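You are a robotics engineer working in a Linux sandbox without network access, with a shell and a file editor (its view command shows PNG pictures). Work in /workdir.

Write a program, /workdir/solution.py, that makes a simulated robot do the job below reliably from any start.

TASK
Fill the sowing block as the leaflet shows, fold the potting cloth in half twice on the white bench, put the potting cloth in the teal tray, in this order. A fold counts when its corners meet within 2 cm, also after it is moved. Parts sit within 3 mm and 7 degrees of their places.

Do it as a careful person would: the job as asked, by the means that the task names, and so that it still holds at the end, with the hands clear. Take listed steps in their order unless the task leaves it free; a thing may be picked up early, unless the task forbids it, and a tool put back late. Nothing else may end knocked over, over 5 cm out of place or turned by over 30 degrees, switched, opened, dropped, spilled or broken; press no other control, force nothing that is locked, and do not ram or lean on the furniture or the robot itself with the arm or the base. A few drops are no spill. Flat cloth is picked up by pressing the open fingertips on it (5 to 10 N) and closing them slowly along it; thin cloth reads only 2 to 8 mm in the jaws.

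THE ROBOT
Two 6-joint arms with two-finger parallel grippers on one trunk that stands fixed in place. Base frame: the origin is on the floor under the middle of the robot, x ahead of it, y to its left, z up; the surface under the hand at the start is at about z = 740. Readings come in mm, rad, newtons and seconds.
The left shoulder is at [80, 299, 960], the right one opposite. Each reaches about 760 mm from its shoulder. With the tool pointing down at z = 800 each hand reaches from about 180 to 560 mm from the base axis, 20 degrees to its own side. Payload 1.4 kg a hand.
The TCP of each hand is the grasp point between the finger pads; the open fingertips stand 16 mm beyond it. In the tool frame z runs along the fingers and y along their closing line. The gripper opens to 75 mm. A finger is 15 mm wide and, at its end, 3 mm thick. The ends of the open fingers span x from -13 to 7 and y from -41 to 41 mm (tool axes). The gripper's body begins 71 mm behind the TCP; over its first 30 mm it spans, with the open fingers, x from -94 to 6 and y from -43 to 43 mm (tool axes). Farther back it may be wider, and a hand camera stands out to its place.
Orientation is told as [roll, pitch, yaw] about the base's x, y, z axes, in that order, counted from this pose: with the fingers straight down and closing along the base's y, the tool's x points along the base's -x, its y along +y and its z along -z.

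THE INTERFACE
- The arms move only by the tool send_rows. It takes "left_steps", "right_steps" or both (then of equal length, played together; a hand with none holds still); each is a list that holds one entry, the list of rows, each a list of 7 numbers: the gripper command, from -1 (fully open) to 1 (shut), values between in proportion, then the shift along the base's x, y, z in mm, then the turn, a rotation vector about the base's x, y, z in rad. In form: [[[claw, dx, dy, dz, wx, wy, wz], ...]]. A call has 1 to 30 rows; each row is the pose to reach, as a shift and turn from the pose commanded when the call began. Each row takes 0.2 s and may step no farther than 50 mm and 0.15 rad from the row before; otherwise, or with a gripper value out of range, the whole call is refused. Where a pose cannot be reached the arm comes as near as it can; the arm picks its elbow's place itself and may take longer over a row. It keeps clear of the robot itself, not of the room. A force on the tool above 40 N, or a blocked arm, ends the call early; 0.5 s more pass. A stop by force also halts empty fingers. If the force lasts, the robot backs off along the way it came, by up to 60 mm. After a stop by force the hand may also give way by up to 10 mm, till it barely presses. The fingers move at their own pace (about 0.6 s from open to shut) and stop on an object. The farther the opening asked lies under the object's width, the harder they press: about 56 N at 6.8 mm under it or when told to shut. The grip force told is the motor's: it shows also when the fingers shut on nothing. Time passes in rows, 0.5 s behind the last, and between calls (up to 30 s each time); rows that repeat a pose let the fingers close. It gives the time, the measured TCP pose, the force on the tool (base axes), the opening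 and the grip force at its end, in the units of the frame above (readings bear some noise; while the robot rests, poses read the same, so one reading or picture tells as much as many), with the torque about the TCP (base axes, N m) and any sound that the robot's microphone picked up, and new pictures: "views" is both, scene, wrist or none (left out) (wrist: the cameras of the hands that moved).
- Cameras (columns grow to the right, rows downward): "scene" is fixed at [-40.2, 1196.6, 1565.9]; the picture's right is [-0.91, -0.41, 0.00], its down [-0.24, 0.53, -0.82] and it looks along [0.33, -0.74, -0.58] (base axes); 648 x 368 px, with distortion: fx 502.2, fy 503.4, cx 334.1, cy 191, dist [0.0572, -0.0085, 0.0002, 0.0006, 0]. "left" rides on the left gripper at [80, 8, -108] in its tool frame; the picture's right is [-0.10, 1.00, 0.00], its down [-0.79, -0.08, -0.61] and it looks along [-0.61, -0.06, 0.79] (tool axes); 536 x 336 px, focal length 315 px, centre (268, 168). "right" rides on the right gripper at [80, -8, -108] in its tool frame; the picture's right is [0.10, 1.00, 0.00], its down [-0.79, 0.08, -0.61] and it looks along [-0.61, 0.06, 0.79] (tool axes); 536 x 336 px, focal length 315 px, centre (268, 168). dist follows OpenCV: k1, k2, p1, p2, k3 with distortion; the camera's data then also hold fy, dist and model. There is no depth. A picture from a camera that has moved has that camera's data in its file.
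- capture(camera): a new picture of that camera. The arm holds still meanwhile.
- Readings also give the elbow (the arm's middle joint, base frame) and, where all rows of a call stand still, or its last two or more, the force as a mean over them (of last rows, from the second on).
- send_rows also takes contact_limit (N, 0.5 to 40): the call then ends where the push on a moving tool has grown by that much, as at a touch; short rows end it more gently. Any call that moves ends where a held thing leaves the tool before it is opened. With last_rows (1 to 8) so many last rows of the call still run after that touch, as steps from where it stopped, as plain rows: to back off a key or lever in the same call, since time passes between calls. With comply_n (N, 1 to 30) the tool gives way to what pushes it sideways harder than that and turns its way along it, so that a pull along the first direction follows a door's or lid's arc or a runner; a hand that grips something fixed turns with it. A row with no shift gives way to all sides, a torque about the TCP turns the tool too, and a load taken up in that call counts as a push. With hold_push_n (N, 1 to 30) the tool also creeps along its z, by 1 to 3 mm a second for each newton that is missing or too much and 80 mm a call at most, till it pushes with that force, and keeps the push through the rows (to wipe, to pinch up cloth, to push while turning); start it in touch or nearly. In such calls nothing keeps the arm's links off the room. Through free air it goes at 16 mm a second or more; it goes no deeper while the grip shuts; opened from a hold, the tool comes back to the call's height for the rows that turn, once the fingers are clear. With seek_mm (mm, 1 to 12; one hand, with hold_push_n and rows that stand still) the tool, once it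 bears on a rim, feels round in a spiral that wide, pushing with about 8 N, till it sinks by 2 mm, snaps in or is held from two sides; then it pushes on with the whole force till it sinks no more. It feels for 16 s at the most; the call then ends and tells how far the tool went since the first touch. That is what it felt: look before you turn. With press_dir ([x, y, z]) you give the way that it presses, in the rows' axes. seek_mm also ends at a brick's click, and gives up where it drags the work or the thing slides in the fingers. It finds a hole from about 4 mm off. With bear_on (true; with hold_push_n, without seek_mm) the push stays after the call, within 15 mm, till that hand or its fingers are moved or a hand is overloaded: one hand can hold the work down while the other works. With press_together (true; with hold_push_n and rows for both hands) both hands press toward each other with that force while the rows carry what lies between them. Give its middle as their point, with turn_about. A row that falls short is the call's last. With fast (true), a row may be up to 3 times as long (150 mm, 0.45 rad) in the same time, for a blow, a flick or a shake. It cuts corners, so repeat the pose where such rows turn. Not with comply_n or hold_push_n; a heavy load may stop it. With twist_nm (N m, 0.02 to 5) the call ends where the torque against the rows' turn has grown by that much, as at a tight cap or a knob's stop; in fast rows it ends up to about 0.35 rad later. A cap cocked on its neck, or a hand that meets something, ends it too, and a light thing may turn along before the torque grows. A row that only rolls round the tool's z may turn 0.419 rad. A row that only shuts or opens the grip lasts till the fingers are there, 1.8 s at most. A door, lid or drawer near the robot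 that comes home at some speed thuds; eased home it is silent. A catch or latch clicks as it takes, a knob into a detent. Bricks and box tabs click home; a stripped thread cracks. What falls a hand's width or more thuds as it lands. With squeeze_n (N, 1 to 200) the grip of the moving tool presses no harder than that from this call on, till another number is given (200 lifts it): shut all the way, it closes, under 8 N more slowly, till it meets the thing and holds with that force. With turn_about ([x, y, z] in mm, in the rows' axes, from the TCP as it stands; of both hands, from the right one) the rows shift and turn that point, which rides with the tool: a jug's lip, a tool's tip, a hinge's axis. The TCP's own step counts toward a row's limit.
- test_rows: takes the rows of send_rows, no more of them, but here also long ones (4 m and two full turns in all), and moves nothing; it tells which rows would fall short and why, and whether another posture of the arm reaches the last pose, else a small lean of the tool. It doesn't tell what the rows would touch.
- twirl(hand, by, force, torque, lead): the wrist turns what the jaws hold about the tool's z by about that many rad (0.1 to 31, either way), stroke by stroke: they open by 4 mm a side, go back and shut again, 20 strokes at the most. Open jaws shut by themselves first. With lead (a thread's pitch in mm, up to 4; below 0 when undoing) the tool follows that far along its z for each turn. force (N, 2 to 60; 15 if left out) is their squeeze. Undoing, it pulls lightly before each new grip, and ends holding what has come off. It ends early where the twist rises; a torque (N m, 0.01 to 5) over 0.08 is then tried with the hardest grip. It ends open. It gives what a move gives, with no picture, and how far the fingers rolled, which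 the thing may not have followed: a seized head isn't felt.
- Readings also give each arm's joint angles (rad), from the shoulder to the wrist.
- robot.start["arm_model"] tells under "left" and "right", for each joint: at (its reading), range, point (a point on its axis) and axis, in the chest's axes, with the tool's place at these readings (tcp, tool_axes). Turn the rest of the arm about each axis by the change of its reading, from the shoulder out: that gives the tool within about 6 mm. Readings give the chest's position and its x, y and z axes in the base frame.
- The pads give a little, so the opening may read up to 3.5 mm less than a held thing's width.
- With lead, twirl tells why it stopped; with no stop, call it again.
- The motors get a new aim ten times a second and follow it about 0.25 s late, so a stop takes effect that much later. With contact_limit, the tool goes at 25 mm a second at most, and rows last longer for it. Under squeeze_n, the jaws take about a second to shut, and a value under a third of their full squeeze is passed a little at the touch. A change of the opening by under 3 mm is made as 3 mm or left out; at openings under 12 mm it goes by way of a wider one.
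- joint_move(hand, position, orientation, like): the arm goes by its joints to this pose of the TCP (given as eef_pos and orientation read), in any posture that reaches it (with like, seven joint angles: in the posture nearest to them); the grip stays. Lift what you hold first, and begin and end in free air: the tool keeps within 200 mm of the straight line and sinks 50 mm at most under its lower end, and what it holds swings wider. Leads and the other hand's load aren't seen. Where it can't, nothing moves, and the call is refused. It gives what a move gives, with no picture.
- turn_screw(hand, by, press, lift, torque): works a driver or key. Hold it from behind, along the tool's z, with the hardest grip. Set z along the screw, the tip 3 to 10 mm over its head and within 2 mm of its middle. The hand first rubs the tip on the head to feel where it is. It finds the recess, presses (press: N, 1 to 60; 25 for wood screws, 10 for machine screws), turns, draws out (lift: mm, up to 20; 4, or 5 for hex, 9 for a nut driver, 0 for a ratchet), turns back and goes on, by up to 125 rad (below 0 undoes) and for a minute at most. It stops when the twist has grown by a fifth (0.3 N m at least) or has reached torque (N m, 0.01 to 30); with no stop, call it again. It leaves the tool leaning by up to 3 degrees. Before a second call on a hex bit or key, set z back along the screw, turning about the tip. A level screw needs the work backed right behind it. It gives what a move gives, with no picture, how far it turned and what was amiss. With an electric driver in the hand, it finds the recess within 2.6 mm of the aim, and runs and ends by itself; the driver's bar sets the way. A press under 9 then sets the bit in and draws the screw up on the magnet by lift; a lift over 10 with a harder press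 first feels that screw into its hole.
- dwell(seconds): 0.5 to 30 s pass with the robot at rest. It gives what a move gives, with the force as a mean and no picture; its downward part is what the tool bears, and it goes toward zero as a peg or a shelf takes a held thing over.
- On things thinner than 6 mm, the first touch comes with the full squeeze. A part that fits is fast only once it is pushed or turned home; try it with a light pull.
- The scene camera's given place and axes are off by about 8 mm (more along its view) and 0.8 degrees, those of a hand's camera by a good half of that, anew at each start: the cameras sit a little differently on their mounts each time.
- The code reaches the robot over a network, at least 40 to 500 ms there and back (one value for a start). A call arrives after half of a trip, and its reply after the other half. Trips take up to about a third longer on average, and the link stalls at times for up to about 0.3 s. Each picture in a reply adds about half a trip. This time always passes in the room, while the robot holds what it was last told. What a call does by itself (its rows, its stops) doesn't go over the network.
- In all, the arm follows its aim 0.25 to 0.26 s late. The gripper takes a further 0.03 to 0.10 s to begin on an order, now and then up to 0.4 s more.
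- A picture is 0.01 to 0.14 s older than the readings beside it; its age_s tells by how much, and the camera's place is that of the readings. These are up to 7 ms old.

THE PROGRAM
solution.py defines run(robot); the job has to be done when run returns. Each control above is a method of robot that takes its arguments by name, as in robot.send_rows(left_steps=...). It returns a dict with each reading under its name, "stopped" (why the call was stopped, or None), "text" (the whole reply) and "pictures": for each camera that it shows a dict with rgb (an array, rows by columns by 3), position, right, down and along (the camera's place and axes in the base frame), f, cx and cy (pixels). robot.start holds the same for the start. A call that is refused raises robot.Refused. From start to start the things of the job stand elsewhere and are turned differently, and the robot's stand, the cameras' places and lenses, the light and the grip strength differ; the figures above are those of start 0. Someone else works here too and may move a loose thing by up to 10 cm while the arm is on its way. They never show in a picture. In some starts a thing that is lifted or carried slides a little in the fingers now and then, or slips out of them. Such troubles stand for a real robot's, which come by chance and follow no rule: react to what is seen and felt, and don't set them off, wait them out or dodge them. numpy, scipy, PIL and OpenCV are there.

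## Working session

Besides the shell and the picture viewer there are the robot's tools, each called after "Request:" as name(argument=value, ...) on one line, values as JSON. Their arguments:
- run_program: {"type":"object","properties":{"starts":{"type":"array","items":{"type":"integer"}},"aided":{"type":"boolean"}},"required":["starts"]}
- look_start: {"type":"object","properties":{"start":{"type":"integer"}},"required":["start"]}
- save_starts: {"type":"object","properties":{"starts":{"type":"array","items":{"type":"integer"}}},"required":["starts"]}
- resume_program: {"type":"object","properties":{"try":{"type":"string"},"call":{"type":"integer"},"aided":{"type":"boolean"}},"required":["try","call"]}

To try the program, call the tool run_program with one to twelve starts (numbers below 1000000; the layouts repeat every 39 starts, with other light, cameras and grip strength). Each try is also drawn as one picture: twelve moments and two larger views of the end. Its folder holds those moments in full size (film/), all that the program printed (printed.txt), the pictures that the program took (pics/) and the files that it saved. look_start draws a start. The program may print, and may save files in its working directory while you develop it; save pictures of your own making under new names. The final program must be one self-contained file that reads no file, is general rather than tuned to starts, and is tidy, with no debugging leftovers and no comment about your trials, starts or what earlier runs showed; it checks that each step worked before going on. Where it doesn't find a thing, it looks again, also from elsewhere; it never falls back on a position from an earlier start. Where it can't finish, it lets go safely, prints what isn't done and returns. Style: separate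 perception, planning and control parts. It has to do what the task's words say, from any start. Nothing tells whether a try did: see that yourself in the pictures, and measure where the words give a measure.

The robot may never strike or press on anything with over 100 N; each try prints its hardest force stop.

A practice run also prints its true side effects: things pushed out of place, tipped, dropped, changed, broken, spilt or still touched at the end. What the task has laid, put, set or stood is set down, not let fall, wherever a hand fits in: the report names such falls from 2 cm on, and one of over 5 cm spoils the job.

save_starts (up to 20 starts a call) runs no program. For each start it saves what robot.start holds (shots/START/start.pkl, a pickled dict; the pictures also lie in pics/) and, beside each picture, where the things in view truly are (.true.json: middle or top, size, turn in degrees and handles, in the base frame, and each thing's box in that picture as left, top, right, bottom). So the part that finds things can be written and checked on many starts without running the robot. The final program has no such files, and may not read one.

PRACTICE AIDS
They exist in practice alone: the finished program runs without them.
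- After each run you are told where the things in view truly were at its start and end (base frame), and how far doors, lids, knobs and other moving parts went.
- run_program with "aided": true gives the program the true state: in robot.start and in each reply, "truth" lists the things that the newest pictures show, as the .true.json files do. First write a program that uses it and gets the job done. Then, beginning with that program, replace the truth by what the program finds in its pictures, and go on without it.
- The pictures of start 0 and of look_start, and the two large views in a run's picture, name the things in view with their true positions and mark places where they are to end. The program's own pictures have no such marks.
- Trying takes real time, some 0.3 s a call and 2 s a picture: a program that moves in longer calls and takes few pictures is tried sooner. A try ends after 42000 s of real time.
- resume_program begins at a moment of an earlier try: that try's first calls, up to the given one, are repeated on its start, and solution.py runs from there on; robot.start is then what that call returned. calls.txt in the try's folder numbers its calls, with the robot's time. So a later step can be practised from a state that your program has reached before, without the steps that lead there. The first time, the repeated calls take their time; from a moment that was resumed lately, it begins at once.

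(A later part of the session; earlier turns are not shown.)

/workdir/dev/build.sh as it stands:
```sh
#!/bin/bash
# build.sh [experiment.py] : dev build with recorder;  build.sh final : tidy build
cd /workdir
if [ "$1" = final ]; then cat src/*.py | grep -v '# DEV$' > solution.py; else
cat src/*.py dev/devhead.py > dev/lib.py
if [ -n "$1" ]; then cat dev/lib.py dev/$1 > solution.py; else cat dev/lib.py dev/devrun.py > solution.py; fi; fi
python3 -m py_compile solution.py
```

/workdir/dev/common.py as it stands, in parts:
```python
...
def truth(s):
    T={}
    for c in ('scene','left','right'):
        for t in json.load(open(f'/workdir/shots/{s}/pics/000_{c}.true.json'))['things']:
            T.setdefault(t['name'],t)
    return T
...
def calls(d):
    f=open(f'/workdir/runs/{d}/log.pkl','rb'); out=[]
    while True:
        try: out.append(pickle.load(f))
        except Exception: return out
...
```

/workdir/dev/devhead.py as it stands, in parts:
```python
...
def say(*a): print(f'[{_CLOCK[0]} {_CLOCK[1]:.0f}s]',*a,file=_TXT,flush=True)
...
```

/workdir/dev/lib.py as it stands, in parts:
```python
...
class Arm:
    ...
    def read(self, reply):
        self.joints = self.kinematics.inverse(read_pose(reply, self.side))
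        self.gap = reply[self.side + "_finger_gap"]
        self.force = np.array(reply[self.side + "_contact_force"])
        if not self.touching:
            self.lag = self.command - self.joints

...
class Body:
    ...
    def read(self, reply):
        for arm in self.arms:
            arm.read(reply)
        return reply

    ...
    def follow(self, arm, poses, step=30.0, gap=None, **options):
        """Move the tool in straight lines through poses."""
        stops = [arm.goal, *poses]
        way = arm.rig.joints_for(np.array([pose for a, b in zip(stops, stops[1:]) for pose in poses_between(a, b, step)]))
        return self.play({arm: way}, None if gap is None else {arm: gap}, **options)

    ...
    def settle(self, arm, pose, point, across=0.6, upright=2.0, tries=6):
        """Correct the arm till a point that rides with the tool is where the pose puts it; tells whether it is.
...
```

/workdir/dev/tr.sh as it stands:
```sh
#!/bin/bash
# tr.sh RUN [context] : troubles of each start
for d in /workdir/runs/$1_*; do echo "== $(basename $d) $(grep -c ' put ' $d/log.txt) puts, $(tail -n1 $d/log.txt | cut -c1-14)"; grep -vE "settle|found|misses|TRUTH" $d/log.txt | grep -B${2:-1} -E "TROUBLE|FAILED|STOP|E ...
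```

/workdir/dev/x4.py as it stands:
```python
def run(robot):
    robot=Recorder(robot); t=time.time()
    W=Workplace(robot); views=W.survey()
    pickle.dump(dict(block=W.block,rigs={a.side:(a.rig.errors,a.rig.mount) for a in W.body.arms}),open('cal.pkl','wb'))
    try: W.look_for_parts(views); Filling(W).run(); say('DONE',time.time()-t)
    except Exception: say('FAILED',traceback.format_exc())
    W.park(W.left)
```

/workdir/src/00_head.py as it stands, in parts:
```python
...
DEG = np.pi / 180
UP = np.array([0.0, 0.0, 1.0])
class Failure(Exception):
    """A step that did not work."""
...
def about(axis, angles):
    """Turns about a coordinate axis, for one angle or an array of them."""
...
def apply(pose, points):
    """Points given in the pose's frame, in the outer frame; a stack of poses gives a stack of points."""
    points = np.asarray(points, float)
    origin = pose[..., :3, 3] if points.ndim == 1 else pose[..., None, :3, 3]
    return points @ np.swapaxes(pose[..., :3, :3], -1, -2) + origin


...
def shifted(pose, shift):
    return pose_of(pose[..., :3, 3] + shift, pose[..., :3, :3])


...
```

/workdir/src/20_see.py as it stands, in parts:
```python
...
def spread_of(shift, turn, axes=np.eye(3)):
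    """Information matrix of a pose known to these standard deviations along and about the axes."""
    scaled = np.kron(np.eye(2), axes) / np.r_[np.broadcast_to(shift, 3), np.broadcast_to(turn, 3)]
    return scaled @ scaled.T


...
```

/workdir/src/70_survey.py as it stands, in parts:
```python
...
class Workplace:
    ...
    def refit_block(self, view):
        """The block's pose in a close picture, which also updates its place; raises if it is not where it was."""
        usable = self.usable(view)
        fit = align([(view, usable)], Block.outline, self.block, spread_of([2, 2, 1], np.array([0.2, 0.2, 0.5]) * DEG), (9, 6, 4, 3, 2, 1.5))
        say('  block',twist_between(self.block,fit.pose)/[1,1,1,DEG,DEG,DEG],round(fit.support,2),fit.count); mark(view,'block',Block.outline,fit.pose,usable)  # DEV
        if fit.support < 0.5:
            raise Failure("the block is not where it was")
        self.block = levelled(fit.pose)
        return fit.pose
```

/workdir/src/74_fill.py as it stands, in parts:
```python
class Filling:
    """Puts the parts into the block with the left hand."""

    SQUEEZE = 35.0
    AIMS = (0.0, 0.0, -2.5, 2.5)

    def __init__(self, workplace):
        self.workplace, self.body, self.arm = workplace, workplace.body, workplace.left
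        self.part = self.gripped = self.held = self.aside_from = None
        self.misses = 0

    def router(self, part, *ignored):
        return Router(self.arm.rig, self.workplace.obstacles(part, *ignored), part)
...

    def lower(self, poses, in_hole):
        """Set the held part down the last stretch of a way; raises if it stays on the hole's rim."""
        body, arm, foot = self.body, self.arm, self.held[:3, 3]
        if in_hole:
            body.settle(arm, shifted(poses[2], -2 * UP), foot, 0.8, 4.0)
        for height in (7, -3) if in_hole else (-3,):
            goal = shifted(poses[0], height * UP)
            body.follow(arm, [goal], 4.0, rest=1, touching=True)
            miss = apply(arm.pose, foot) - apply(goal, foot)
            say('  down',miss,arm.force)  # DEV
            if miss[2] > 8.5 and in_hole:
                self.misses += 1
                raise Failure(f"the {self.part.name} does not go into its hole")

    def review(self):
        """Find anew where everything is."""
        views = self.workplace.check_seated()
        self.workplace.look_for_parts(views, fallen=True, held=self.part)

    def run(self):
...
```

```bash
cd /workdir && grep -n -A32 "take purple" runs/021_start2/log.txt | cut -c1-140 | head -n 52; cat dev/t19.py; cd dev; python3 - <<'E'
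from common import *
for run,name,a,b in (('021_start2','purple seed tube',195,255),('021_start36','green seed tube',225,290)):
    L=calls(run)
    for i in range(a,b):
        for t in L[i][2].get('truth',[]):
            if t['name']==name and L[i][0]=='capture': print(i,t['centre'],t.get('tilt'))
E
```

```text
84:[186 348s] take purple seed tube [411.7  323.7  790.16] yaw 4 slant 30 room 38 gap 42.4
85-[189 353s]   refit purple seed tube [ 0.55 -2.02 -0.08 -0.8  -0.19  0.  ] 0.68 0.73 115
86-[193 358s]   refit purple seed tube [ 0.34  0.07  0.24 -0.11  0.39 -0.  ] 0.69 0.75 117
87-[194 360s]    settle [0.23 0.46 0.87] [-0.04 -0.14  0.09]
88-[195 362s]   gap 23.4 held [24.9   0.   43.35]
89-[198 366s]   held [-0.25  0.12 -1.1  -0.11 -0.    0.06] 0.83 23.4
90-[199 366s] put purple seed tube True [623.76 238.05 798.91] yaw -6 slant 30 room 21
91-[202 369s]   held [-0.59  0.14 -0.52 -0.08  0.    0.05] 0.83 23.4
92-[202 369s]   block [-0.37 -0.53 -1.04 -0.09 -0.06  0.02] 0.92 360
93-[206 375s]   held [-0.06  0.04 -1.29 -0.02  0.01  0.01] 0.93 23.4
94-[206 375s]   block [-1.35 -1.   -1.82 -0.02  0.07  0.2 ] 0.98 119
95-[206 375s]    settle [-1.21  0.36  5.45] [-0.12  0.36 -0.07]
96-[207 376s]    settle [-2.07  0.41 -4.6 ] [-0.07  0.35 -0.04]
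97-[208 378s]    settle [-0.61  0.18 -1.44] [-0.22 -0.03 -0.15]
98-[209 379s]   down [ 1.93 -0.83 10.1 ] [-2.6  0.5  2.6]
99-[210 382s] TROUBLE the purple seed tube does not go into its hole
100-[212 384s]   held [-0.55 -0.   -0.46 -0.05  0.01  0.03] 0.93 23.4
101-[213 384s] put purple seed tube True [622.43 236.65 799.32] yaw -6 slant 30 room 21
102-[216 387s]   held [-0.6   0.06 -0.51 -0.06  0.    0.03] 0.76 23.4
103-[216 387s]   block [ 1.29  1.03 -0.45 -0.07 -0.08 -0.16] 0.96 368
104-[220 393s]   held [-0.08 -0.06 -1.3   0.02  0.   -0.01] 0.93 23.4
105-[220 393s]   block [-1.09  0.55 -1.88 -0.02  0.05  0.29] 0.96 117
106-[220 393s]    settle [1.35 0.39 4.25] [-0.13 -0.54  0.06]
107-[221 394s]    settle [0.78 0.02 3.73] [-0.22 -0.24 -0.29]
108-[222 396s]   down [ 1.08 -0.76  9.12] [-0.2  0.2  3.8]
109-[223 399s] TROUBLE the purple seed tube does not go into its hole
110-[225 400s]   held [-0.54 -0.04 -0.46 -0.05  0.01  0.03] 0.93 23.4
111-[226 400s] put purple seed tube True [622.85 238.31 799.32] yaw -6 slant 30 room 21
112-[229 403s]   held [-0.11  0.08 -1.19 -0.04 -0.    0.02] 0.79 23.4
113-[229 403s]   block [ 1.16 -0.59 -0.93 -0.13 -0.05 -0.21] 0.95 362
114-[233 409s]   held [-0.04 -0.05 -1.3   0.01  0.   -0.01] 0.93 23.4
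115-[233 409s]   block [-1.27 -1.39 -2.01 -0.01  0.05  0.11] 0.98 121
116-[233 409s]    settle [-0.35 -0.48  3.48] [-0.1   0.38 -0.11]
import re,sys,glob,numpy as np
for f in sorted(glob.glob(f'/workdir/runs/{sys.argv[1]}_*/log.txt')):
    out=[]
    for l in open(f):
        m=re.match(r'\[(\d+) \d+s\] +(\w+) (.*)',l)
        if not m: continue
        w,r=m[2],m[3]; vec=lambda k=0:np.array(re.findall(r'\[(.*?)\]',r)[k].split(),float)
        if w=='take': name=r[:3]; sl=float(re.search(r'slant (-?\d+)',r)[1]); base=np.zeros(2); d=[]
        if w=='held':
            off=base+(vec(1)[:2] if 'SLID' in r else vec()[[0,2]])
            if 'SLID' in r: base=off
        if w=='down':
            d.append(vec())
            if len(d)%2==0: t=np.radians(sl); out.append(f"{name}{sl:.0f} up{-off[0]*np.sin(t)-off[1]*np.cos(t):+.1f} m{d[-1][2]-3:+.1f} l{np.hypot(*d[-1][:2]):.1f}")
    print(f[14:25],' | '.join(out))
198 [390.0, 317.0, 880.0] 0
202 [531.0, 232.0, 918.0] 10
206 [635.0, 234.0, 806.0] 1
212 [611.0, 236.0, 882.0] 1
216 [532.0, 234.0, 915.0] 11
220 [637.0, 234.0, 805.0] 1
225 [610.0, 237.0, 876.0] 1
229 [530.0, 234.0, 919.0] 10
233 [639.0, 233.0, 805.0] 0
237 [613.0, 235.0, 876.0] 0
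241 [532.0, 235.0, 917.0] 10
245 [635.0, 234.0, 806.0] 0
253 [636.0, 235.0, 779.0] 0
227 [347.0, 299.0, 882.0] 0
231 [534.0, 373.0, 877.0] 11
235 [561.0, 227.0, 803.0] 0
243 [550.0, 247.0, 880.0] 1
247 [535.0, 371.0, 878.0] 10
251 [556.0, 224.0, 803.0] 0
258 [549.0, 247.0, 880.0] 1
262 [533.0, 372.0, 878.0] 11
266 [558.0, 220.0, 801.0] 0
272 [551.0, 243.0, 882.0] 1
276 [534.0, 372.0, 878.0] 11
280 [557.0, 231.0, 804.0] 0
288 [560.0, 224.0, 779.0] 0
```

```bash
cd /workdir && python3 - <<'E'
import re,glob,numpy as np
A=[];B=[];H=[]
for f in sorted(glob.glob('runs/021_*/log.txt')):
    if 'start4' in f: continue
    hole=False
    for l in open(f):
        if '] put ' in l: hole='True' in l; n=0; name=l.split('put ')[1][:8]
        if ' down ' in l and hole:
            v=np.array(re.findall(r'down \[(.*?)\]',l)[0].split(),float); (A if n==0 else B).append(v[2]); n+=1
            if n==1: H.append(np.hypot(*v[:2]))
print(np.sort(A).round(1)); print(np.sort(B).round(1)); print(np.sort(H).round(1))
E
grep -h seated runs/021_start{2,7,16,23,36}/log.txt | awk '{print $(NF-1),$NF}' | sort -k2 -n | head -n 4
```

```text
[-2.3 -1.7 -1.5 -1.3 -1.2 -1.2 -1.  -0.7 -0.7 -0.6 -0.4 -0.3 -0.2  0.2
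  0.3  0.4  0.4  0.5  0.5  0.5  0.6  0.6  0.7  0.8  1.   1.1  1.1  1.1
  1.2  1.3  1.3  1.3  1.7  1.8  1.8  1.9  2.   2.2  2.4  2.8  3.   3.
  3.2  3.7  3.7  3.9  5.   5.2  5.3  8.1  8.8  9.1 10.1 10.3 10.7 11.3]
[1.5 1.8 1.8 1.8 1.9 1.9 2.  2.2 2.2 2.4 2.4 2.4 2.5 2.9 3.  3.  3.  3.1
 3.1 3.2 3.2 3.3 3.4 3.4 3.4 3.4 3.4 3.6 3.6 3.6 3.7 3.7 3.8 3.8 3.8 3.9
 3.9 4.  4.  4.1 4.1 4.2 4.3 4.4 4.4 5.  5.2 5.2 5.4 5.4]
[0.1 0.3 0.3 0.4 0.4 0.4 0.5 0.5 0.5 0.5 0.6 0.6 0.6 0.7 0.7 0.7 0.8 0.9
 0.9 0.9 0.9 0.9 1.  1.  1.1 1.1 1.1 1.2 1.2 1.2 1.2 1.2 1.2 1.2 1.3 1.4
 1.4 1.4 1.4 1.4 1.4 1.5 1.5 1.5 1.5 1.5 1.6 1.6 1.6 1.7 1.9 2.1 2.1 2.3
 2.3 2.7]
0.5 0.48
0.51 0.49
0.52 0.49
0.68 0.49
```

```bash
cd /workdir && python3 - <<'E'
p='src/74_fill.py'; s=open(p).read()
a=s.index('    def lower(self, poses, in_hole):'); b=s.index('    def review(self):')
s=s[:a]+'''    def lower(self, poses, in_hole):
        """Set the held part down the last stretch of a way; raises if it stays on the hole's rim."""
        body, arm, foot = self.body, self.arm, self.held[:3, 3]

        def sinks(height, radius=0.0):
            goal = shifted(poses[0], height * UP)
            ring = shifted(goal, about(2, np.arange(9 if radius else 0) * np.pi / 4) @ [radius, 0, 0])
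            body.follow(arm, [*ring, goal], 4.0, rest=1, touching=True)
            say('  down',height,radius,apply(arm.pose, foot) - apply(goal, foot),arm.force)  # DEV
            return apply(arm.pose, foot)[2] - apply(goal, foot)[2] < 8.5

        if in_hole:
            body.settle(arm, shifted(poses[2], -2 * UP), foot, 0.8, 4.0)
        entered = not in_hole or any(sinks(6, radius) for radius in (0, 2.5, 5))
        if not (entered and sinks(-3)) and in_hole:
            self.misses += 1
            raise Failure(f"the {self.part.name} does not go into its hole")

'''+s[b:]
s=s.replace("AIMS = (0.0, 0.0, -2.5, 2.5)","AIMS = (0.0, 2.5, -2.5)")
open(p,'w').write(s)
p='src/70_survey.py'; s=open(p).read()
s=s.replace("spread_of([2, 2, 1], np.array([0.2, 0.2, 0.5]) * DEG)","spread_of([2, 2, 0.4], np.array([0.15, 0.15, 0.5]) * DEG)")
open(p,'w').write(s)
E
dev/build.sh x4.py
```

```text
(no output)
```

Request:
run_program(starts=[4,6,10,11,13,14], aided=true)

```text
start 4: the program ran to its end; ended at 617 s after 430 calls; force stops 0; side effects: none; picture: runs/022_start4/film.png
truly, at the start (base frame, mm): sowing block middle [640.0, 317.0, 754.0], turned 103.0 degrees; red seed tube middle [322.0, 334.0, 769.0], turned -155.0 degrees; yellow seed tube middle [511.0, 337.0, 769.0], turned -98.0 degrees; blue seed tube middle [417.0, 260.0, 769.0], turned -171.0 degrees; green seed tube middle [488.0, 155.0, 769.0], turned 128.0 degrees; purple seed tube middle [367.0, 372.0, 769.0], turned -169.0 degrees; soil tamper middle [490.0, 445.0, 775.0], turned -178.0 degrees; dust blower middle [432.0, 391.0, 782.0], turned -17.0 degrees; leaf brush middle [383.0, 324.0, 781.0], turned 15.0 degrees; dropper bottle middle [510.0, 256.0, 780.0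], turned -64.0 degrees; seedling dibber middle [381.0, 465.0, 784.0], turned -51.0 degrees; potting cloth middle [552.0, -37.0, 741.0], its own corners [[358.0, 109.0, 742.0], [396.0, -212.0, 741.0], [737.0, -177.0, 741.0], [699.0, 144.0, 741.0]], 100% lying open; white bench top [648.0, 0.0, 740.0], turned -90.0 degrees; teal tray top [618.0, -393.0, 744.0], turned -75.0 degrees
truly, at the end (base frame, mm): sowing block middle [640.0, 317.0, 754.0], turned 103.0 degrees; red seed tube middle [634.0, 211.0, 779.0], turned 108.0 degrees; yellow seed tube middle [622.0, 259.0, 779.0], turned -117.0 degrees; blue seed tube middle [612.0, 310.0, 779.0], turned -164.0 degrees; green seed tube middle [600.0, 360.0, 779.0], turned 152.0 degrees; purple seed tube middle [589.0, 410.0, 779.0], turned 100.0 degrees; soil tamper middle [693.0, 224.0, 785.0], turned -132.0 degrees; dust blower middle [681.0, 273.0, 792.0], turned -53.0 degrees; leaf brush middle [669.0, 323.0, 791.0], turned 13.0 degrees; dropper bottle middle [658.0, 373.0, 790.0], turned -41.0 degrees; seedling dibber middle [646.0, 423.0, 794.0], turned -67.0 degrees; potting cloth middle [552.0, -37.0, 741.0], its own corners [[358.0, 109.0, 742.0], [396.0, -212.0, 741.0], [737.0, -177.0, 741.0], [699.0, 144.0, 741.0]], 100% lying open; white bench top [648.0, 0.0, 740.0], turned -90.0 degrees; teal tray top [618.0, -393.0, 744.0], turned -75.0 degrees; teal tray middle [618.0, -393.0, 752.0], turned -75.0 degrees

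start 6: the program ran to its end; ended at 574 s after 385 calls; force stops 0; side effects: none; picture: runs/022_start6/film.png
truly, at the start (base frame, mm): sowing block middle [507.0, 291.0, 754.0], turned 82.0 degrees; red seed tube middle [374.0, 280.0, 769.0], turned -150.0 degrees; yellow seed tube middle [202.0, 419.0, 769.0], turned -90.0 degrees; blue seed tube middle [238.0, 252.0, 769.0], turned 122.0 degrees; green seed tube middle [447.0, 540.0, 769.0], turned 35.0 degrees; purple seed tube middle [292.0, 488.0, 769.0], turned -60.0 degrees; soil tamper middle [458.0, 467.0, 775.0], turned 24.0 degrees; dust blower middle [205.0, 484.0, 782.0], turned 3.0 degrees; leaf brush middle [390.0, 346.0, 781.0], turned -120.0 degrees; dropper bottle middle [319.0, 289.0, 780.0], turned 119.0 degrees; seedling dibber middle [331.0, 183.0, 784.0], turned -120.0 degrees; potting cloth middle [368.0, -44.0, 741.0], its own corners [[191.0, 123.0, 742.0], [193.0, -200.0, 741.0], [536.0, -204.0, 741.0], [534.0, 119.0, 741.0]], 100% lying open; white bench top [498.0, 0.0, 740.0], turned -90.0 degrees; teal tray top [467.0, -382.0, 744.0], turned -116.0 degrees
truly, at the end (base frame, mm): sowing block middle [507.0, 291.0, 754.0], turned 82.0 degrees; red seed tube middle [464.0, 194.0, 779.0], turned 159.0 degrees; yellow seed tube middle [471.0, 244.0, 779.0], turned -159.0 degrees; blue seed tube middle [478.0, 295.0, 779.0], turned 166.0 degrees; green seed tube middle [486.0, 345.0, 779.0], turned 79.0 degrees; soil tamper middle [522.0, 185.0, 785.0], turned -32.0 degrees; dust blower middle [530.0, 236.0, 792.0], turned -16.0 degrees; leaf brush middle [538.0, 286.0, 791.0], turned -40.0 degrees; potting cloth middle [368.0, -44.0, 741.0],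 its own corners [[191.0, 123.0, 742.0], [193.0, -200.0, 741.0], [536.0, -204.0, 741.0], [534.0, 119.0, 741.0]], 100% lying open; white bench top [498.0, 0.0, 740.0], turned -90.0 degrees; teal tray top [467.0, -382.0, 744.0], turned -116.0 degrees; teal tray middle [467.0, -382.0, 752.0], turned -116.0 degrees; black point tile middle [201.0, 906.0, 766.0], turned -90.0 degrees

start 10: the program ran to its end; ended at 616 s after 407 calls; force stops 0; side effects: none; picture: runs/022_start10/film.png
truly, at the start (base frame, mm): sowing block middle [654.0, 307.0, 754.0], turned -89.0 degrees; red seed tube middle [458.0, 360.0, 769.0], turned -51.0 degrees; yellow seed tube middle [438.0, 460.0, 769.0], turned 93.0 degrees; blue seed tube middle [549.0, 376.0, 769.0], turned 30.0 degrees; green seed tube middle [401.0, 335.0, 769.0], turned 91.0 degrees; purple seed tube middle [388.0, 422.0, 769.0], turned -106.0 degrees; soil tamper middle [553.0, 217.0, 775.0], turned -178.0 degrees; dust blower middle [352.0, 210.0, 782.0], turned 31.0 degrees; leaf brush middle [555.0, 131.0, 781.0], turned 130.0 degrees; dropper bottle middle [345.0, 124.0, 780.0], turned -105.0 degrees; seedling dibber middle [463.0, 202.0, 784.0], turned -110.0 degrees; potting cloth middle [584.0, -90.0, 741.0], its own corners [[400.0, 69.0, 742.0], [417.0, -254.0, 741.0], [760.0, -241.0, 741.0], [740.0, 78.0, 752.0]], 100% lying open; white bench top [648.0, -50.0, 740.0], turned -90.0 degrees; teal tray top [594.0, -419.0, 744.0], turned -84.0 degrees; black point tile middle [351.0, 856.0, 766.0], turned -90.0 degrees
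truly, at the end (base frame, mm): sowing block middle [654.0, 307.0, 754.0], turned -89.0 degrees; red seed tube middle [683.0, 410.0, 779.0], turned -69.0 degrees; yellow seed tube middle [683.0, 358.0, 779.0], turned 65.0 degrees; blue seed tube middle [684.0, 307.0, 779.0], turned -9.0 degrees; green seed tube middle [684.0, 256.0, 779.0], turned 81.0 degrees; purple seed tube middle [685.0, 206.0, 779.0], turned -164.0 degrees; soil tamper middle [623.0, 408.0, 785.0], turned -158.0 degrees; dust blower middle [624.0, 357.0, 792.0], turned 54.0 degrees; leaf brush middle [623.0, 306.0, 791.0], turned 150.0 degrees; dropper bottle middle [626.0, 255.0, 790.0], turned -128.0 degrees; seedling dibber middle [625.0, 205.0, 794.0], turned -107.0 degrees; potting cloth middle [584.0, -90.0, 741.0], its own corners [[400.0, 69.0, 742.0], [417.0, -254.0, 741.0], [760.0, -241.0, 741.0], [740.0, 78.0, 752.0]], 100% lying open; white bench top [648.0, -50.0, 740.0], turned -90.0 degrees; teal tray top [594.0, -419.0, 744.0], turned -84.0 degrees; teal tray middle [594.0, -419.0, 752.0], turned -84.0 degrees

start 11: the program ran to its end; ended at 711 s after 415 calls; force stops 0; side effects: none; picture: runs/022_start11/film.png
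truly, at the start (base frame, mm): sowing block middle [598.0, 337.0, 754.0], turned -72.0 degrees; red seed tube middle [437.0, 446.0, 769.0], turned 99.0 degrees; yellow seed tube middle [401.0, 359.0, 769.0], turned -3.0 degrees; blue seed tube middle [552.0, 142.0, 769.0], turned 13.0 degrees; green seed tube middle [464.0, 218.0, 769.0], turned -7.0 degrees; purple seed tube middle [344.0, 147.0, 769.0], turned 26.0 degrees; soil tamper middle [332.0, 318.0, 775.0], turned -93.0 degrees; dust blower middle [287.0, 375.0, 782.0], turned 103.0 degrees; leaf brush middle [390.0, 304.0, 781.0], turned -36.0 degrees; dropper bottle middle [473.0, 120.0, 780.0], turned 164.0 degrees; seedling dibber middle [300.0, 211.0, 784.0], turned 17.0 degrees; potting cloth middle [457.0, -96.0, 741.0], its own corners [[272.0, 62.0, 742.0], [291.0, -261.0, 741.0], [634.0, -247.0, 741.0], [614.0, 76.0, 741.0]], 100% lying open; white bench top [598.0, -50.0, 740.0], turned -90.0 degrees; teal tray top [582.0, -432.0, 744.0], turned -78.0 degrees
truly, at the end (base frame, mm): sowing block middle [598.0, 337.0, 754.0], turned -72.0 degrees; red seed tube middle [596.0, 443.0, 779.0], turned 93.0 degrees; yellow seed tube middle [612.0, 395.0, 779.0], turned -43.0 degrees; blue seed tube middle [628.0, 346.0, 779.0], turned 36.0 degrees; green seed tube middle [642.0, 297.0, 779.0], turned 25.0 degrees; purple seed tube middle [658.0, 248.0, 779.0], turned 50.0 degrees; soil tamper middle [538.0, 424.0, 785.0], turned -23.0 degrees; dust blower middle [554.0, 375.0, 792.0], turned 44.0 degrees; leaf brush middle [570.0, 328.0, 791.0], turned -93.0 degrees; dropper bottle middle [586.0, 278.0, 790.0], turned 126.0 degrees; seedling dibber middle [600.0, 231.0, 794.0], turned 49.0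 degrees; potting cloth middle [457.0, -96.0, 741.0], its own corners [[272.0, 62.0, 742.0], [291.0, -261.0, 741.0], [634.0, -247.0, 741.0], [614.0, 76.0, 741.0]], 100% lying open; white bench top [598.0, -50.0, 740.0], turned -90.0 degrees; teal tray top [582.0, -432.0, 744.0], turned -78.0 degrees; teal tray middle [582.0, -432.0, 752.0], turned -78.0 degrees; black point tile middle [301.0, 856.0, 766.0], turned -90.0 degrees

start 13: the program ran to its end; ended at 756 s after 424 calls; force stops 0; side effects: none; picture: runs/022_start13/film.png
truly, at the start (base frame, mm): sowing block middle [623.0, 280.0, 754.0], turned -88.0 degrees; red seed tube middle [672.0, 474.0, 769.0], turned 107.0 degrees; yellow seed tube middle [474.0, 239.0, 769.0], turned 177.0 degrees; blue seed tube middle [526.0, 207.0, 769.0], turned 41.0 degrees; green seed tube middle [496.0, 316.0, 769.0], turned -158.0 degrees; purple seed tube middle [453.0, 480.0, 769.0], turned 36.0 degrees; soil tamper middle [341.0, 192.0, 775.0], turned -159.0 degrees; dust blower middle [434.0, 379.0, 782.0], turned -24.0 degrees; leaf brush middle [400.0, 163.0, 781.0], turned -118.0 degrees; dropper bottle middle [465.0, 160.0, 780.0], turned 138.0 degrees; seedling dibber middle [386.0, 468.0, 784.0], turned -163.0 degrees; potting cloth middle [562.0, -51.0, 741.0], its own corners [[371.0, 99.0, 742.0], [403.0, -223.0, 741.0], [744.0, -195.0, 741.0], [712.0, 127.0, 741.0]], 100% lying open; white bench top [648.0, 0.0, 740.0], turned -90.0 degrees; teal tray top [611.0, -352.0, 744.0], turned -95.0 degrees
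truly, at the end (base frame, mm): sowing block middle [623.0, 280.0, 754.0], turned -88.0 degrees; red seed tube middle [649.0, 382.0, 779.0], turned 89.0 degrees; yellow seed tube middle [653.0, 331.0, 779.0], turned 179.0 degrees; blue seed tube middle [654.0, 280.0, 779.0], turned 50.0 degrees; green seed tube middle [656.0, 231.0, 779.0], turned -157.0 degrees; purple seed tube middle [658.0, 178.0, 779.0], turned 9.0 degrees; soil tamper middle [590.0, 381.0, 785.0], turned -141.0 degrees; dust blower middle [592.0, 329.0, 792.0], turned -33.0 degrees; leaf brush middle [594.0, 279.0, 791.0], turned -158.0 degrees; dropper bottle middle [596.0, 227.0, 790.0], turned 90.0 degrees; seedling dibber middle [596.0, 176.0, 794.0], turned 155.0 degrees; potting cloth middle [562.0, -51.0, 741.0], its own corners [[371.0, 99.0, 742.0], [403.0, -223.0, 741.0], [744.0, -195.0, 741.0], [712.0, 127.0, 741.0]], 100% lying open; white bench top [648.0, 0.0, 740.0], turned -90.0 degrees; teal tray top [611.0, -352.0, 744.0], turned -95.0 degrees; teal tray middle [611.0, -352.0, 752.0], turned -95.0 degrees

start 14: the program ran to its end; ended at 635 s after 385 calls; force stops 0; side effects: none; picture: runs/022_start14/film.png
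truly, at the start (base frame, mm): sowing block middle [530.0, 311.0, 754.0], turned 97.0 degrees; red seed tube middle [489.0, 528.0, 769.0], turned -122.0 degrees; yellow seed tube middle [354.0, 434.0, 769.0], turned -107.0 degrees; blue seed tube middle [308.0, 383.0, 769.0], turned 69.0 degrees; green seed tube middle [312.0, 177.0, 769.0], turned -6.0 degrees; purple seed tube middle [419.0, 351.0, 769.0], turned -129.0 degrees; soil tamper middle [252.0, 380.0, 775.0], turned 117.0 degrees; dust blower middle [331.0, 310.0, 782.0], turned -11.0 degrees; leaf brush middle [412.0, 170.0, 781.0], turned -116.0 degrees; dropper bottle middle [249.0, 442.0, 780.0], turned 120.0 degrees; seedling dibber middle [274.0, 267.0, 784.0], turned 10.0 degrees; potting cloth middle [418.0, -33.0, 741.0], its own corners [[242.0, 135.0, 742.0], [243.0, -189.0, 741.0], [586.0, -194.0, 741.0], [585.0, 130.0, 741.0]], 100% lying open; white bench top [548.0, 0.0, 740.0], turned -90.0 degrees; sowing leaflet middle [745.0, 326.0, 873.0], turned -91.0 degrees
truly, at the end (base frame, mm): sowing block middle [530.0, 311.0, 754.0], turned 97.0 degrees; red seed tube middle [513.0, 205.0, 779.0], turned 168.0 degrees; soil tamper middle [573.0, 212.0, 785.0], turned 25.0 degrees; dust blower middle [566.0, 263.0, 792.0], turned -17.0 degrees; leaf brush middle [560.0, 314.0, 791.0], turned -164.0 degrees; seedling dibber middle [547.0, 416.0, 794.0], turned 81.0 degrees; potting cloth middle [418.0, -33.0, 741.0], its own corners [[242.0, 135.0, 742.0], [243.0, -189.0, 741.0], [586.0, -194.0, 741.0], [585.0, 130.0, 741.0]], 100% lying open; teal tray top [449.0, -399.0, 744.0], turned -76.0 degrees; teal tray middle [449.0, -399.0, 752.0], turned -76.0 degrees
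```

```bash
cd /workdir; dev/tr.sh 022 2 12; grep -h " down " runs/022_*/log.txt | grep -v " 0.0 " | cut -c1-100
```

```text
== 022_start10 10 puts, [406 612s] DON
== 022_start11 10 puts, [414 707s] DON
== 022_start13 10 puts, [423 751s] DON
[244 438s]   refit soil tamper [ 0.83 -0.82 -0.03  0.08 -0.04 -0.  ] 0.73 0.82 120
[248 445s]   refit soil tamper [ 6.6  -0.18 -0.09 -0.08 -0.1   0.  ] 0.1 0.12 122
[249 448s] TROUBLE the soil tamper is not where it was
== 022_start14 10 puts, [384 632s] DON
== 022_start4 10 puts, [429 615s] DON
[252 367s]   refit soil tamper [ 0.66  1.12 -0.02  0.07  0.22  0.  ] 0.74 0.84 120
[256 372s]   refit soil tamper [ 5.23  3.38  0.06  0.01  0.05 -0.  ] 0.09 0.09 100
[257 374s] TROUBLE the soil tamper is not where it was
== 022_start6 10 puts, [384 570s] DON
[102 180s]   down 6 0 [-0.11  1.32  0.31] [-0.1 -0.8  0.4]
[133 223s]   down 6 0 [-0.5  -0.25  0.18] [ 1.2 -0.2 -0.3]
[163 266s]   down 6 0 [0.49 0.43 1.88] [-0.2  0.   0.6]
[193 309s]   down 6 0 [-0.04 -0.25  0.21] [0.2 0.1 1.2]
[223 352s]   down 6 0 [0.48 0.3  0.88] [-1.4 -0.9 -0.4]
[250 391s]   down 6 0 [ 0.53  0.27 -0.18] [-1.2  0.1  0. ]
[281 433s]   down 6 0 [-0.26 -1.05  0.28] [0.4 0.7 0.6]
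[311 475s]   down 6 0 [ 1.07 -1.14  1.96] [ 0.  -0.3  0.5]
[345 523s]   down 6 0 [0.1  0.23 2.78] [-1.1  0.3  0.5]
[373 563s]   down 6 0 [0.43 0.02 0.14] [-0.1  0.8 -0.2]
[107 216s]   down 6 0 [ 0.38 -1.42  1.69] [-0.5 -0.4  0.1]
[138 264s]   down 6 0 [ 0.07 -1.59  1.74] [ 0.1 -0.1 -0.1]
[172 314s]   down 6 0 [0.11 0.02 3.47] [-0.4  0.2  1.1]
[202 361s]   down 6 0 [-0.65 -0.14  1.06] [ 1.1 -0.6  0.3]
[232 407s]   down 6 0 [-0.62  0.64 -0.07] [-2.   0.7 -0.2]
[260 452s]   down 6 0 [ 0.12 -0.6   0.86] [-0.4 -0.7  0.3]
[289 499s]   down 6 0 [0.81 0.07 2.5 ] [-0.3 -0.1  0.6]
[319 547s]   down 6 0 [ 2.65 -0.94  5.09] [-0.5  1.5  0.2]
[350 598s]   down 6 0 [-1.08 -0.11  2.1 ] [-1.9  1.   0.4]
[381 648s]   down 6 0 [ 0.15 -0.65  1.93] [0.1 0.  0. ]
[87 179s]   down 6 0 [-0.19 -1.61  3.65] [0.3 1.1 1.1]
[116 227s]   down 6 0 [ 0.38 -0.25  0.62] [-0.2  0.5  0.6]
[146 277s]   down 6 0 [ 1.08 -0.09  0.97] [0.4 0.6 0.8]
[175 325s]   down 6 0 [-0.33 -1.7  -0.33] [0.1 0.4 0. ]
[205 375s]   down 6 0 [ 0.75 -0.73  1.29] [ 5.9 -1.  -0.7]
[234 422s]   down 6 0 [-0.74  0.13  0.37] [-2.7  0.1  0.4]
[302 542s]   down 6 0 [0.93 0.31 3.55] [-0.2  0.5  0.5]
[330 589s]   down 6 0 [ 0.53 -2.11  0.86] [-4.1  0.8  1.5]
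[359 639s]   down 6 0 [0.12 1.07 0.8 ] [ 4.   0.5 -0.8]
[390 694s]   down 6 0 [ 0.72 -0.85  1.44] [1.  0.8 0.6]
[84 161s]   down 6 0 [0.32 0.6  1.93] [0.  0.  0.7]
[113 207s]   down 6 0 [0.23 0.33 1.05] [0.8 0.1 0.1]
[143 255s]   down 6 0 [0.12 0.42 2.14] [-0.5  0.4  0.9]
[172 298s]   down 6 0 [0.59 1.22 0.4 ] [ 1.4  0.2 -0.2]
[202 345s]   down 6 0 [ 0.48 -0.55  3.38] [0.7 0.2 0.2]
[233 392s]   down 6 0 [-0.06  0.96  2.91] [ 0.1 -0.7  0.5]
[262 438s]   down 6 0 [ 0.52 -0.58  1.37] [-0.6  0.3  0. ]
[292 483s]   down 6 0 [0.75 0.81 1.19] [0.3 0.3 1. ]
[320 528s]   down 6 0 [-0.79  0.85  0.05] [ 0.3  0.5 -0.9]
[351 577s]   down 6 0 [-0.16 -0.38 -1.48] [-1.9  0.   0.5]
[88 140s]   down 6 0 [-0.23 -1.12  2.14] [ 3.8  0.  -0.2]
[120 184s]   down 6 0 [0.29 0.47 9.98] [1.2 0.3 3. ]
[121 186s]   down 6 2.5 [-1.29 -0.22 -1.89] [ 1.8  0.  -0.4]
[150 232s]   down 6 0 [0.02 0.22 6.29] [ 0.6 -0.9  0.9]
[182 278s]   down 6 0 [-0.19 -0.25  0.67] [0.5 0.8 1. ]
[212 316s]   down 6 0 [-0.21 -0.56  1.95] [0.7 0.  0.2]
[242 354s]   down 6 0 [ 0.58 -1.96  1.34] [ 0.1  0.4 -0.2]
[307 451s]   down 6 0 [-0.41  0.11  1.04] [ 1.  -0.6  0. ]
[337 491s]   down 6 0 [ 2.06  0.6  -0.19] [ 0.1 -0.4  0.5]
[366 530s]   down 6 0 [ 1.25 -0.2   1.02] [1.4 0.  0.2]
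[396 567s]   down 6 0 [ 0.26 -1.27  1.53] [-0.4  0.4  0.7]
[85 144s]   down 6 0 [-0.9  -0.28  0.54] [ 1.  -1.1 -0.2]
[115 188s]   down 6 0 [ 0.06 -0.76  2.2 ] [-3.5  0.1  0.3]
[142 227s]   down 6 0 [0.   0.23 1.38] [ 4.9 -1.7 -0.4]
[171 268s]   down 6 0 [ 0.48 -0.31 10.36] [-1.9 -0.1  3.4]
[172 271s]   down 6 2.5 [ 0.22  0.96 -0.96] [ 1.6 -0.5 -1. ]
[202 313s]   down 6 0 [-0.03  0.27  1.76] [-1.7 -0.2 -0.6]
[236 361s]   down 6 0 [0.01 0.3  1.08] [-0.1  0.4  0.4]
[267 403s]   down 6 0 [-1.04 -0.25  0.53] [-4.1  2.1  0.6]
[294 440s]   down 6 0 [1.16 0.65 0.11] [ 4.3  0.1 -0.7]
[323 480s]   down 6 0 [ 1.05 -0.6   2.61] [0.9 0.  0.6]
[351 522s]   down 6 0 [ 0.9  -0.02  0.5 ] [-0.7 -0.7  0.2]
```

```bash
cd /workdir
cd dev && cat clothlib.py | head -90; python3 - <<'E'
from common import *
out=[]
for s in range(39):
    T=truth(s); C=np.array(T['potting cloth']['own_corners'])[:,:2].astype(np.float32)
    d=min(-cv2.pointPolygonTest(C,tuple(map(float,t['centre'][:2])),True) for n,t in T.items() if any(w in n for w in ('tube','tamper','blower','brush','dropper','dibber')))
    B=T['sowing block']; a=np.radians(B['yaw']); R=np.array([[np.cos(a),-np.sin(a)],[np.sin(a),np.cos(a)]]); P=np.array([[x,y] for x in np.linspace(-128,128,20) for y in (-58,58)])@R.T+B['centre'][:2]
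    db=min(-cv2.pointPolygonTest(C,tuple(map(float,p)),True) for p in P)
    dt=None
    if 'teal tray' in T:
        B=T['teal tray']; a=np.radians(B['yaw']); R=np.array([[np.cos(a),-np.sin(a)],[np.sin(a),np.cos(a)]]); c=B.get('centre',B.get('top')); h=np.array(B['size'][:2])/2
        P=np.array([[x*h[0],y*h[1]] for x in np.linspace(-1,1,20) for y in (-1,1)]+[[y*h[0],x*h[1]] for x in np.linspace(-1,1,20) for y in (-1,1)])@R.T+c[:2]
        dt=round(min(-cv2.pointPolygonTest(C,tuple(map(float,p)),True) for p in P))
    W=T.get('white bench',{}); e=W.get('top',W.get('centre',[0]))[0]-345
    out.append(f"{s}: edge {e:.0f} near {C[:2,0].min():.0f} far {C[:,0].max():.0f} y {C[:,1].mean():.0f} part {d:.0f} blk {db:.0f} tray {dt}")
print('\n'.join(' | '.join(out[i:i+2]) for i in range(0,39,2))); print(T['teal tray'],T['white bench'],T['potting cloth'])
E
```

```text
N=None
def Ry(t): return rv([0,-np.radians(t),0])
def need_tilt(K,p,Rf,t0=0):
    for t in range(int(t0),70,2):
        q,e=K.ik(np.array(p,float),Ry(t)@Rf)
        if e<0.5 and q[2]>0.62: return t
    return 70
def rep(B,tag): 
    C=np.array(B.T['potting cloth']['own_corners']); say(tag,'pairs',(C[0]-C[3]),(C[1]-C[2]),'top',B.T['potting cloth']['top_z'])
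def fold1(B,K,mode,gap=36,side=25,edge=10,short=25,hfac=0.8,zend=772,press=18):
    C=np.array(B.T['potting cloth']['own_corners'])[:,:2]
    near={'left':C[0],'right':C[1]}; far={'left':C[3],'right':C[2]}
    ey=(C[0]-C[1])/np.linalg.norm(C[0]-C[1]); ex=np.array([ey[1],-ey[0]]); ang=np.degrees(np.arctan2(ex[1],ex[0]))
    sg={'left':1,'right':-1}; G={};Rf={};mv={}
    for h in sg:
        if mode=='x': G[h]=near[h]+ex*(edge+gap/2)-ey*sg[h]*side; Rf[h]=tool_R(ang-90*sg[h],0); mv[h]=ex*gap/2
        else: G[h]=near[h]+ex*side-ey*sg[h]*(edge+gap/2); Rf[h]=tool_R(ang,0); mv[h]=-ey*sg[h]*gap/2
    B.go('up',**{h:([300,200*sg[h],950],N,gap) for h in sg})
    B.go('above',**{h:([*G[h],900],Rf[h],N) for h in sg})
    B.go('near',**{h:([*G[h],770],N,N) for h in sg},step=25)
    B.go('press',**{h:([*G[h],757-press],N,N) for h in sg},step=8,hold=2,views='wrist')
    B.go('pinch',**{h:([*(G[h]+mv[h]),757-press],N,0) for h in sg},n=10,hold=2,views='both')
    P={}
    for h in sg:
        a=G[h]+mv[h]; b=far[h]+(a-near[h])@ey*ey-ex*short; L=np.linalg.norm(b-a); P[h]=[]
        for u in np.linspace(0,1,25)[1:]:
            s=(1-np.cos(np.pi*u))/2; z=757+hfac*L/2*(np.sin(np.pi*u) if u<.5 else 0.5*np.sin(np.pi*u)+0.5*(1-s)*2)+(zend-757)*s
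            P[h].append(np.r_[a+(b-a)*s,z])
    T=[];t=0
    for i in range(24):
        t=max(need_tilt(K[h],P[h][i],Rf[h],t) for h in sg); T.append(t)
    for i in range(22,-1,-1): T[i]=max(T[i],T[i+1]-6)
    say('tilts',T)
    for k in range(0,24,6):
        B.path(f'arc{k}',{h:[(P[h][i],Ry(T[i])@Rf[h],0) for i in range(k,k+6)] for h in sg},views='both')
    B.go('open',**{h:(N,N,40) for h in sg},n=4,hold=2,views='both'); rep(B,'opened')
    B.go('off',**{h:(B.cp[h]+[-30,0,90],N,N) for h in sg},step=20)
    B.go('back',left=([380,150,950],tool_R(-45,0),N),right=([400,-250,950],tool_R(30,0),N),views='both'); rep(B,'fold1')
def corners(B): return np.array(B.T['potting cloth']['own_corners'],float)
def follow(B,K,tag,W,Rf,step=20,views='both',gap=0,tmin=0):
    """W: hand -> waypoints; tilt about y as needed"""
    P={h:[] for h in W}; cur={h:B.cp[h] for h in W}
    for i in range(len(next(iter(W.values())))):
        n=int(np.ceil(max(np.linalg.norm(np.array(W[h][i])-cur[h]) for h in W)/step))
        for h in W: P[h]+=[cur[h]+(np.array(W[h][i])-cur[h])*k/n for k in range(1,n+1)]; cur[h]=P[h][-1]
    n=len(P[h]); T=[max(need_tilt(K[h],P[h][i],Rf[h],tmin) for h in W) for i in range(n)]
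    for i in range(n-2,-1,-1): T[i]=max(T[i],T[i+1]-4)
    t=getattr(B,'tilt',0)
    for i in range(n): T[i]=t=float(np.clip(T[i],t-4,t+8))
    B.tilt=t; say('tilts',T)
    for k in range(0,n,30):
        B.path(tag,{h:[(P[h][i],Ry(T[i])@Rf[h],gap) for i in range(k,min(n,k+30))] for h in W},views=views if k+30>=n else 'none')
def slay1(B,K,xn,gap=36,side=25,edge=10,press=18,zend=768):
    C=corners(B)[:,:2]
    near={'left':C[0],'right':C[1]}
    ey=(C[0]-C[1])/np.linalg.norm(C[0]-C[1]); ex=np.array([ey[1],-ey[0]]); ang=np.degrees(np.arctan2(ex[1],ex[0]))
    sg={'left':1,'right':-1}; G={};Rf={}
    for h in sg: G[h]=near[h]+ex*(edge+gap/2)-ey*sg[h]*side; Rf[h]=tool_R(ang-90*sg[h],0)
    mv=ex*gap/2
    B.go('up',**{h:([300,200*sg[h],950],N,gap) for h in sg})
    B.go('above',**{h:([*G[h],900],Rf[h],N) for h in sg})
    B.go('near',**{h:([*G[h],770],N,N) for h in sg},step=25)
    B.go('press',**{h:([*G[h],757-press],N,N) for h in sg},step=8,hold=2)
    B.go('pinch',**{h:([*(G[h]+mv),757-press],N,0) for h in sg},n=10,hold=2)
    at=lambda x,z:{h:[*(G[h]+ex*(x-G['left'][0]/2-G['right'][0]/2)),z] for h in sg}
    way=lambda *pts:{h:[at(*p)[h] for p in pts] for h in sg}
    x0=G['left'][0]+18
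    follow(B,K,'hang',way((x0,800),((x0+xn)/2,950),(xn-20,1075)),Rf)
    follow(B,K,'touch',way((xn+30,1040),(xn+70,1010)),Rf)
    follow(B,K,'half',way((xn+190,895)),Rf)
    C=corners(B)[:,:2]; bot={'left':C[3],'right':C[2]}
    end={h:bot[h]+ex*(edge+gap)-ey*sg[h]*side for h in sg}
    W={h:[] for h in sg}
    for h in sg:
        a=B.cp[h]
        for s,z in ((.25,895),(.5,872),(.8,820),(1,zend)): W[h].append([*(a[:2]+(end[h]-a[:2])*s),z])
    follow(B,K,'top',W,Rf)
    B.go('open',**{h:([*(B.cp[h][:2]-mv),zend],N,gap) for h in sg},n=4,hold=1,views='both'); rep(B,'opened')
    B.go('off',**{h:(B.cp[h]+[0,0,120],N,N) for h in sg},step=20,views='both'); rep(B,'fold1')
def pinch(B,h,g,R,gap,mv,press=18,z0=757):
    for k,t in enumerate((0,2,-2,4,-4)):
        Rt=rv(R[:,0]*np.radians(t))@R
        B.go('near',**{h:([*g,z0+15],Rt,gap)},step=30,hold=1)
        B.go('press',**{h:([*g,z0-press],N,N)},step=10,hold=1)
        B.go('pinch',**{h:([*(g+mv),z0-press],N,0)},n=3,hold=3)
        B.go('ease',**{h:([*(g+mv),z0+3],N,0)},step=10,hold=0)
        if B.gap[h]>0.7: return True
        B.go('up',**{h:([*g,z0+15],N,gap)})
def fold1b(B,K,xf,gap=20,side=15,edge=8,zend=772,short=18):
    C=corners(B)[:,:2]
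0: edge 153 near 226 far 603 y -23 part 46 blk 4 tray None | 1: edge 203 near 214 far 582 y -79 part 59 blk 18 tray 65
2: edge 303 near 355 far 712 y 22 part 27 blk 20 tray 64 | 3: edge 253 near 336 far 699 y -128 part 54 blk 62 tray 76
4: edge 303 near 358 far 737 y -34 part 32 blk 44 tray 78 | 5: edge 253 near 353 far 705 y -88 part 51 blk 43 tray 27
6: edge 153 near 191 far 536 y -40 part 62 blk 39 tray 32 | 7: edge 253 near 352 far 701 y -110 part 1 blk 78 tray None
8: edge 253 near 322 far 666 y 0 part 77 blk 187 tray None | 9: edge 153 near 238 far 584 y 20 part 55 blk 34 tray 88
10: edge 303 near 400 far 760 y -87 part 58 blk 103 tray 57 | 11: edge 253 near 272 far 634 y -92 part 50 blk 123 tray 63
12: edge 303 near 341 far 714 y -100 part 56 blk 86 tray 35 | 13: edge 303 near 371 far 744 y -48 part 53 blk 29 tray 20
14: edge 203 near 242 far 586 y -30 part 37 blk 45 tray None | 15: edge 203 near 302 far 648 y -66 part 28 blk 26 tray None
16: edge 153 near 187 far 562 y -92 part 78 blk 33 tray 78 | 17: edge 253 near 328 far 684 y 6 part 54 blk 49 tray 53
18: edge 203 near 237 far 590 y -88 part 50 blk 46 tray None | 19: edge 303 near 344 far 694 y -46 part 78 blk 58 tray 45
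20: edge 253 near 312 far 673 y -38 part 44 blk 47 tray 18 | 21: edge 253 near 269 far 631 y -38 part 30 blk 94 tray None
22: edge 153 near 218 far 581 y -30 part 53 blk 59 tray 60 | 23: edge 303 near 385 far 754 y -96 part 41 blk 120 tray 67
24: edge 153 near 247 far 595 y -38 part 29 blk 85 tray 27 | 25: edge 203 near 302 far 646 y -96 part 58 blk 61 tray 21
26: edge 303 near 373 far 739 y 13 part 38 blk 74 tray 29 | 27: edge 203 near 220 far 576 y 38 part 17 blk 79 tray 39
28: edge 203 near 272 far 633 y 29 part 51 blk 63 tray None | 29: edge 253 near 270 far 641 y -22 part 31 blk 58 tray 50
30: edge 203 near 271 far 667 y -84 part 59 blk 14 tray -2 | 31: edge 253 near 322 far 677 y -33 part 70 blk 76 tray 50
32: edge 253 near 328 far 684 y -26 part 51 blk 131 tray 47 | 33: edge 203 near 287 far 641 y -94 part 71 blk 52 tray 29
34: edge 203 near 288 far 643 y -92 part 45 blk 86 tray None | 35: edge 303 near 317 far 680 y -102 part 56 blk 88 tray 12
36: edge 153 near 182 far 551 y -91 part 31 blk 58 tray 60 | 37: edge 203 near 258 far 625 y -90 part 42 blk 35 tray 26
38: edge 253 near 305 far 662 y -28 part 28 blk 145 tray 101
{'name': 'teal tray', 'top': [565.0, -406.0, 744.0], 'size': [214.0, 234.0], 'yaw': -94.0} {'name': 'white bench', 'top': [598.0, 0.0, 740.0], 'size': [1290.0, 690.0], 'yaw': -90.0} {'name': 'potting cloth', 'centre': [488.0, -31.0, 741.0], 'corners': [[319.0, -194.0, 741.0], [662.0, -185.0, 741.0], [648.0, 139.0, 741.0], [305.0, 130.0, 742.0]], 'top_z': 742.0, 'own_corners': [[305.0, 130.0, 742.0], [319.0, -194.0, 741.0], [662.0, -185.0, 741.0], [648.0, 139.0, 741.0]], 'lies_open': 1.0, 'box': [277, 173, 400, 257]}
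```

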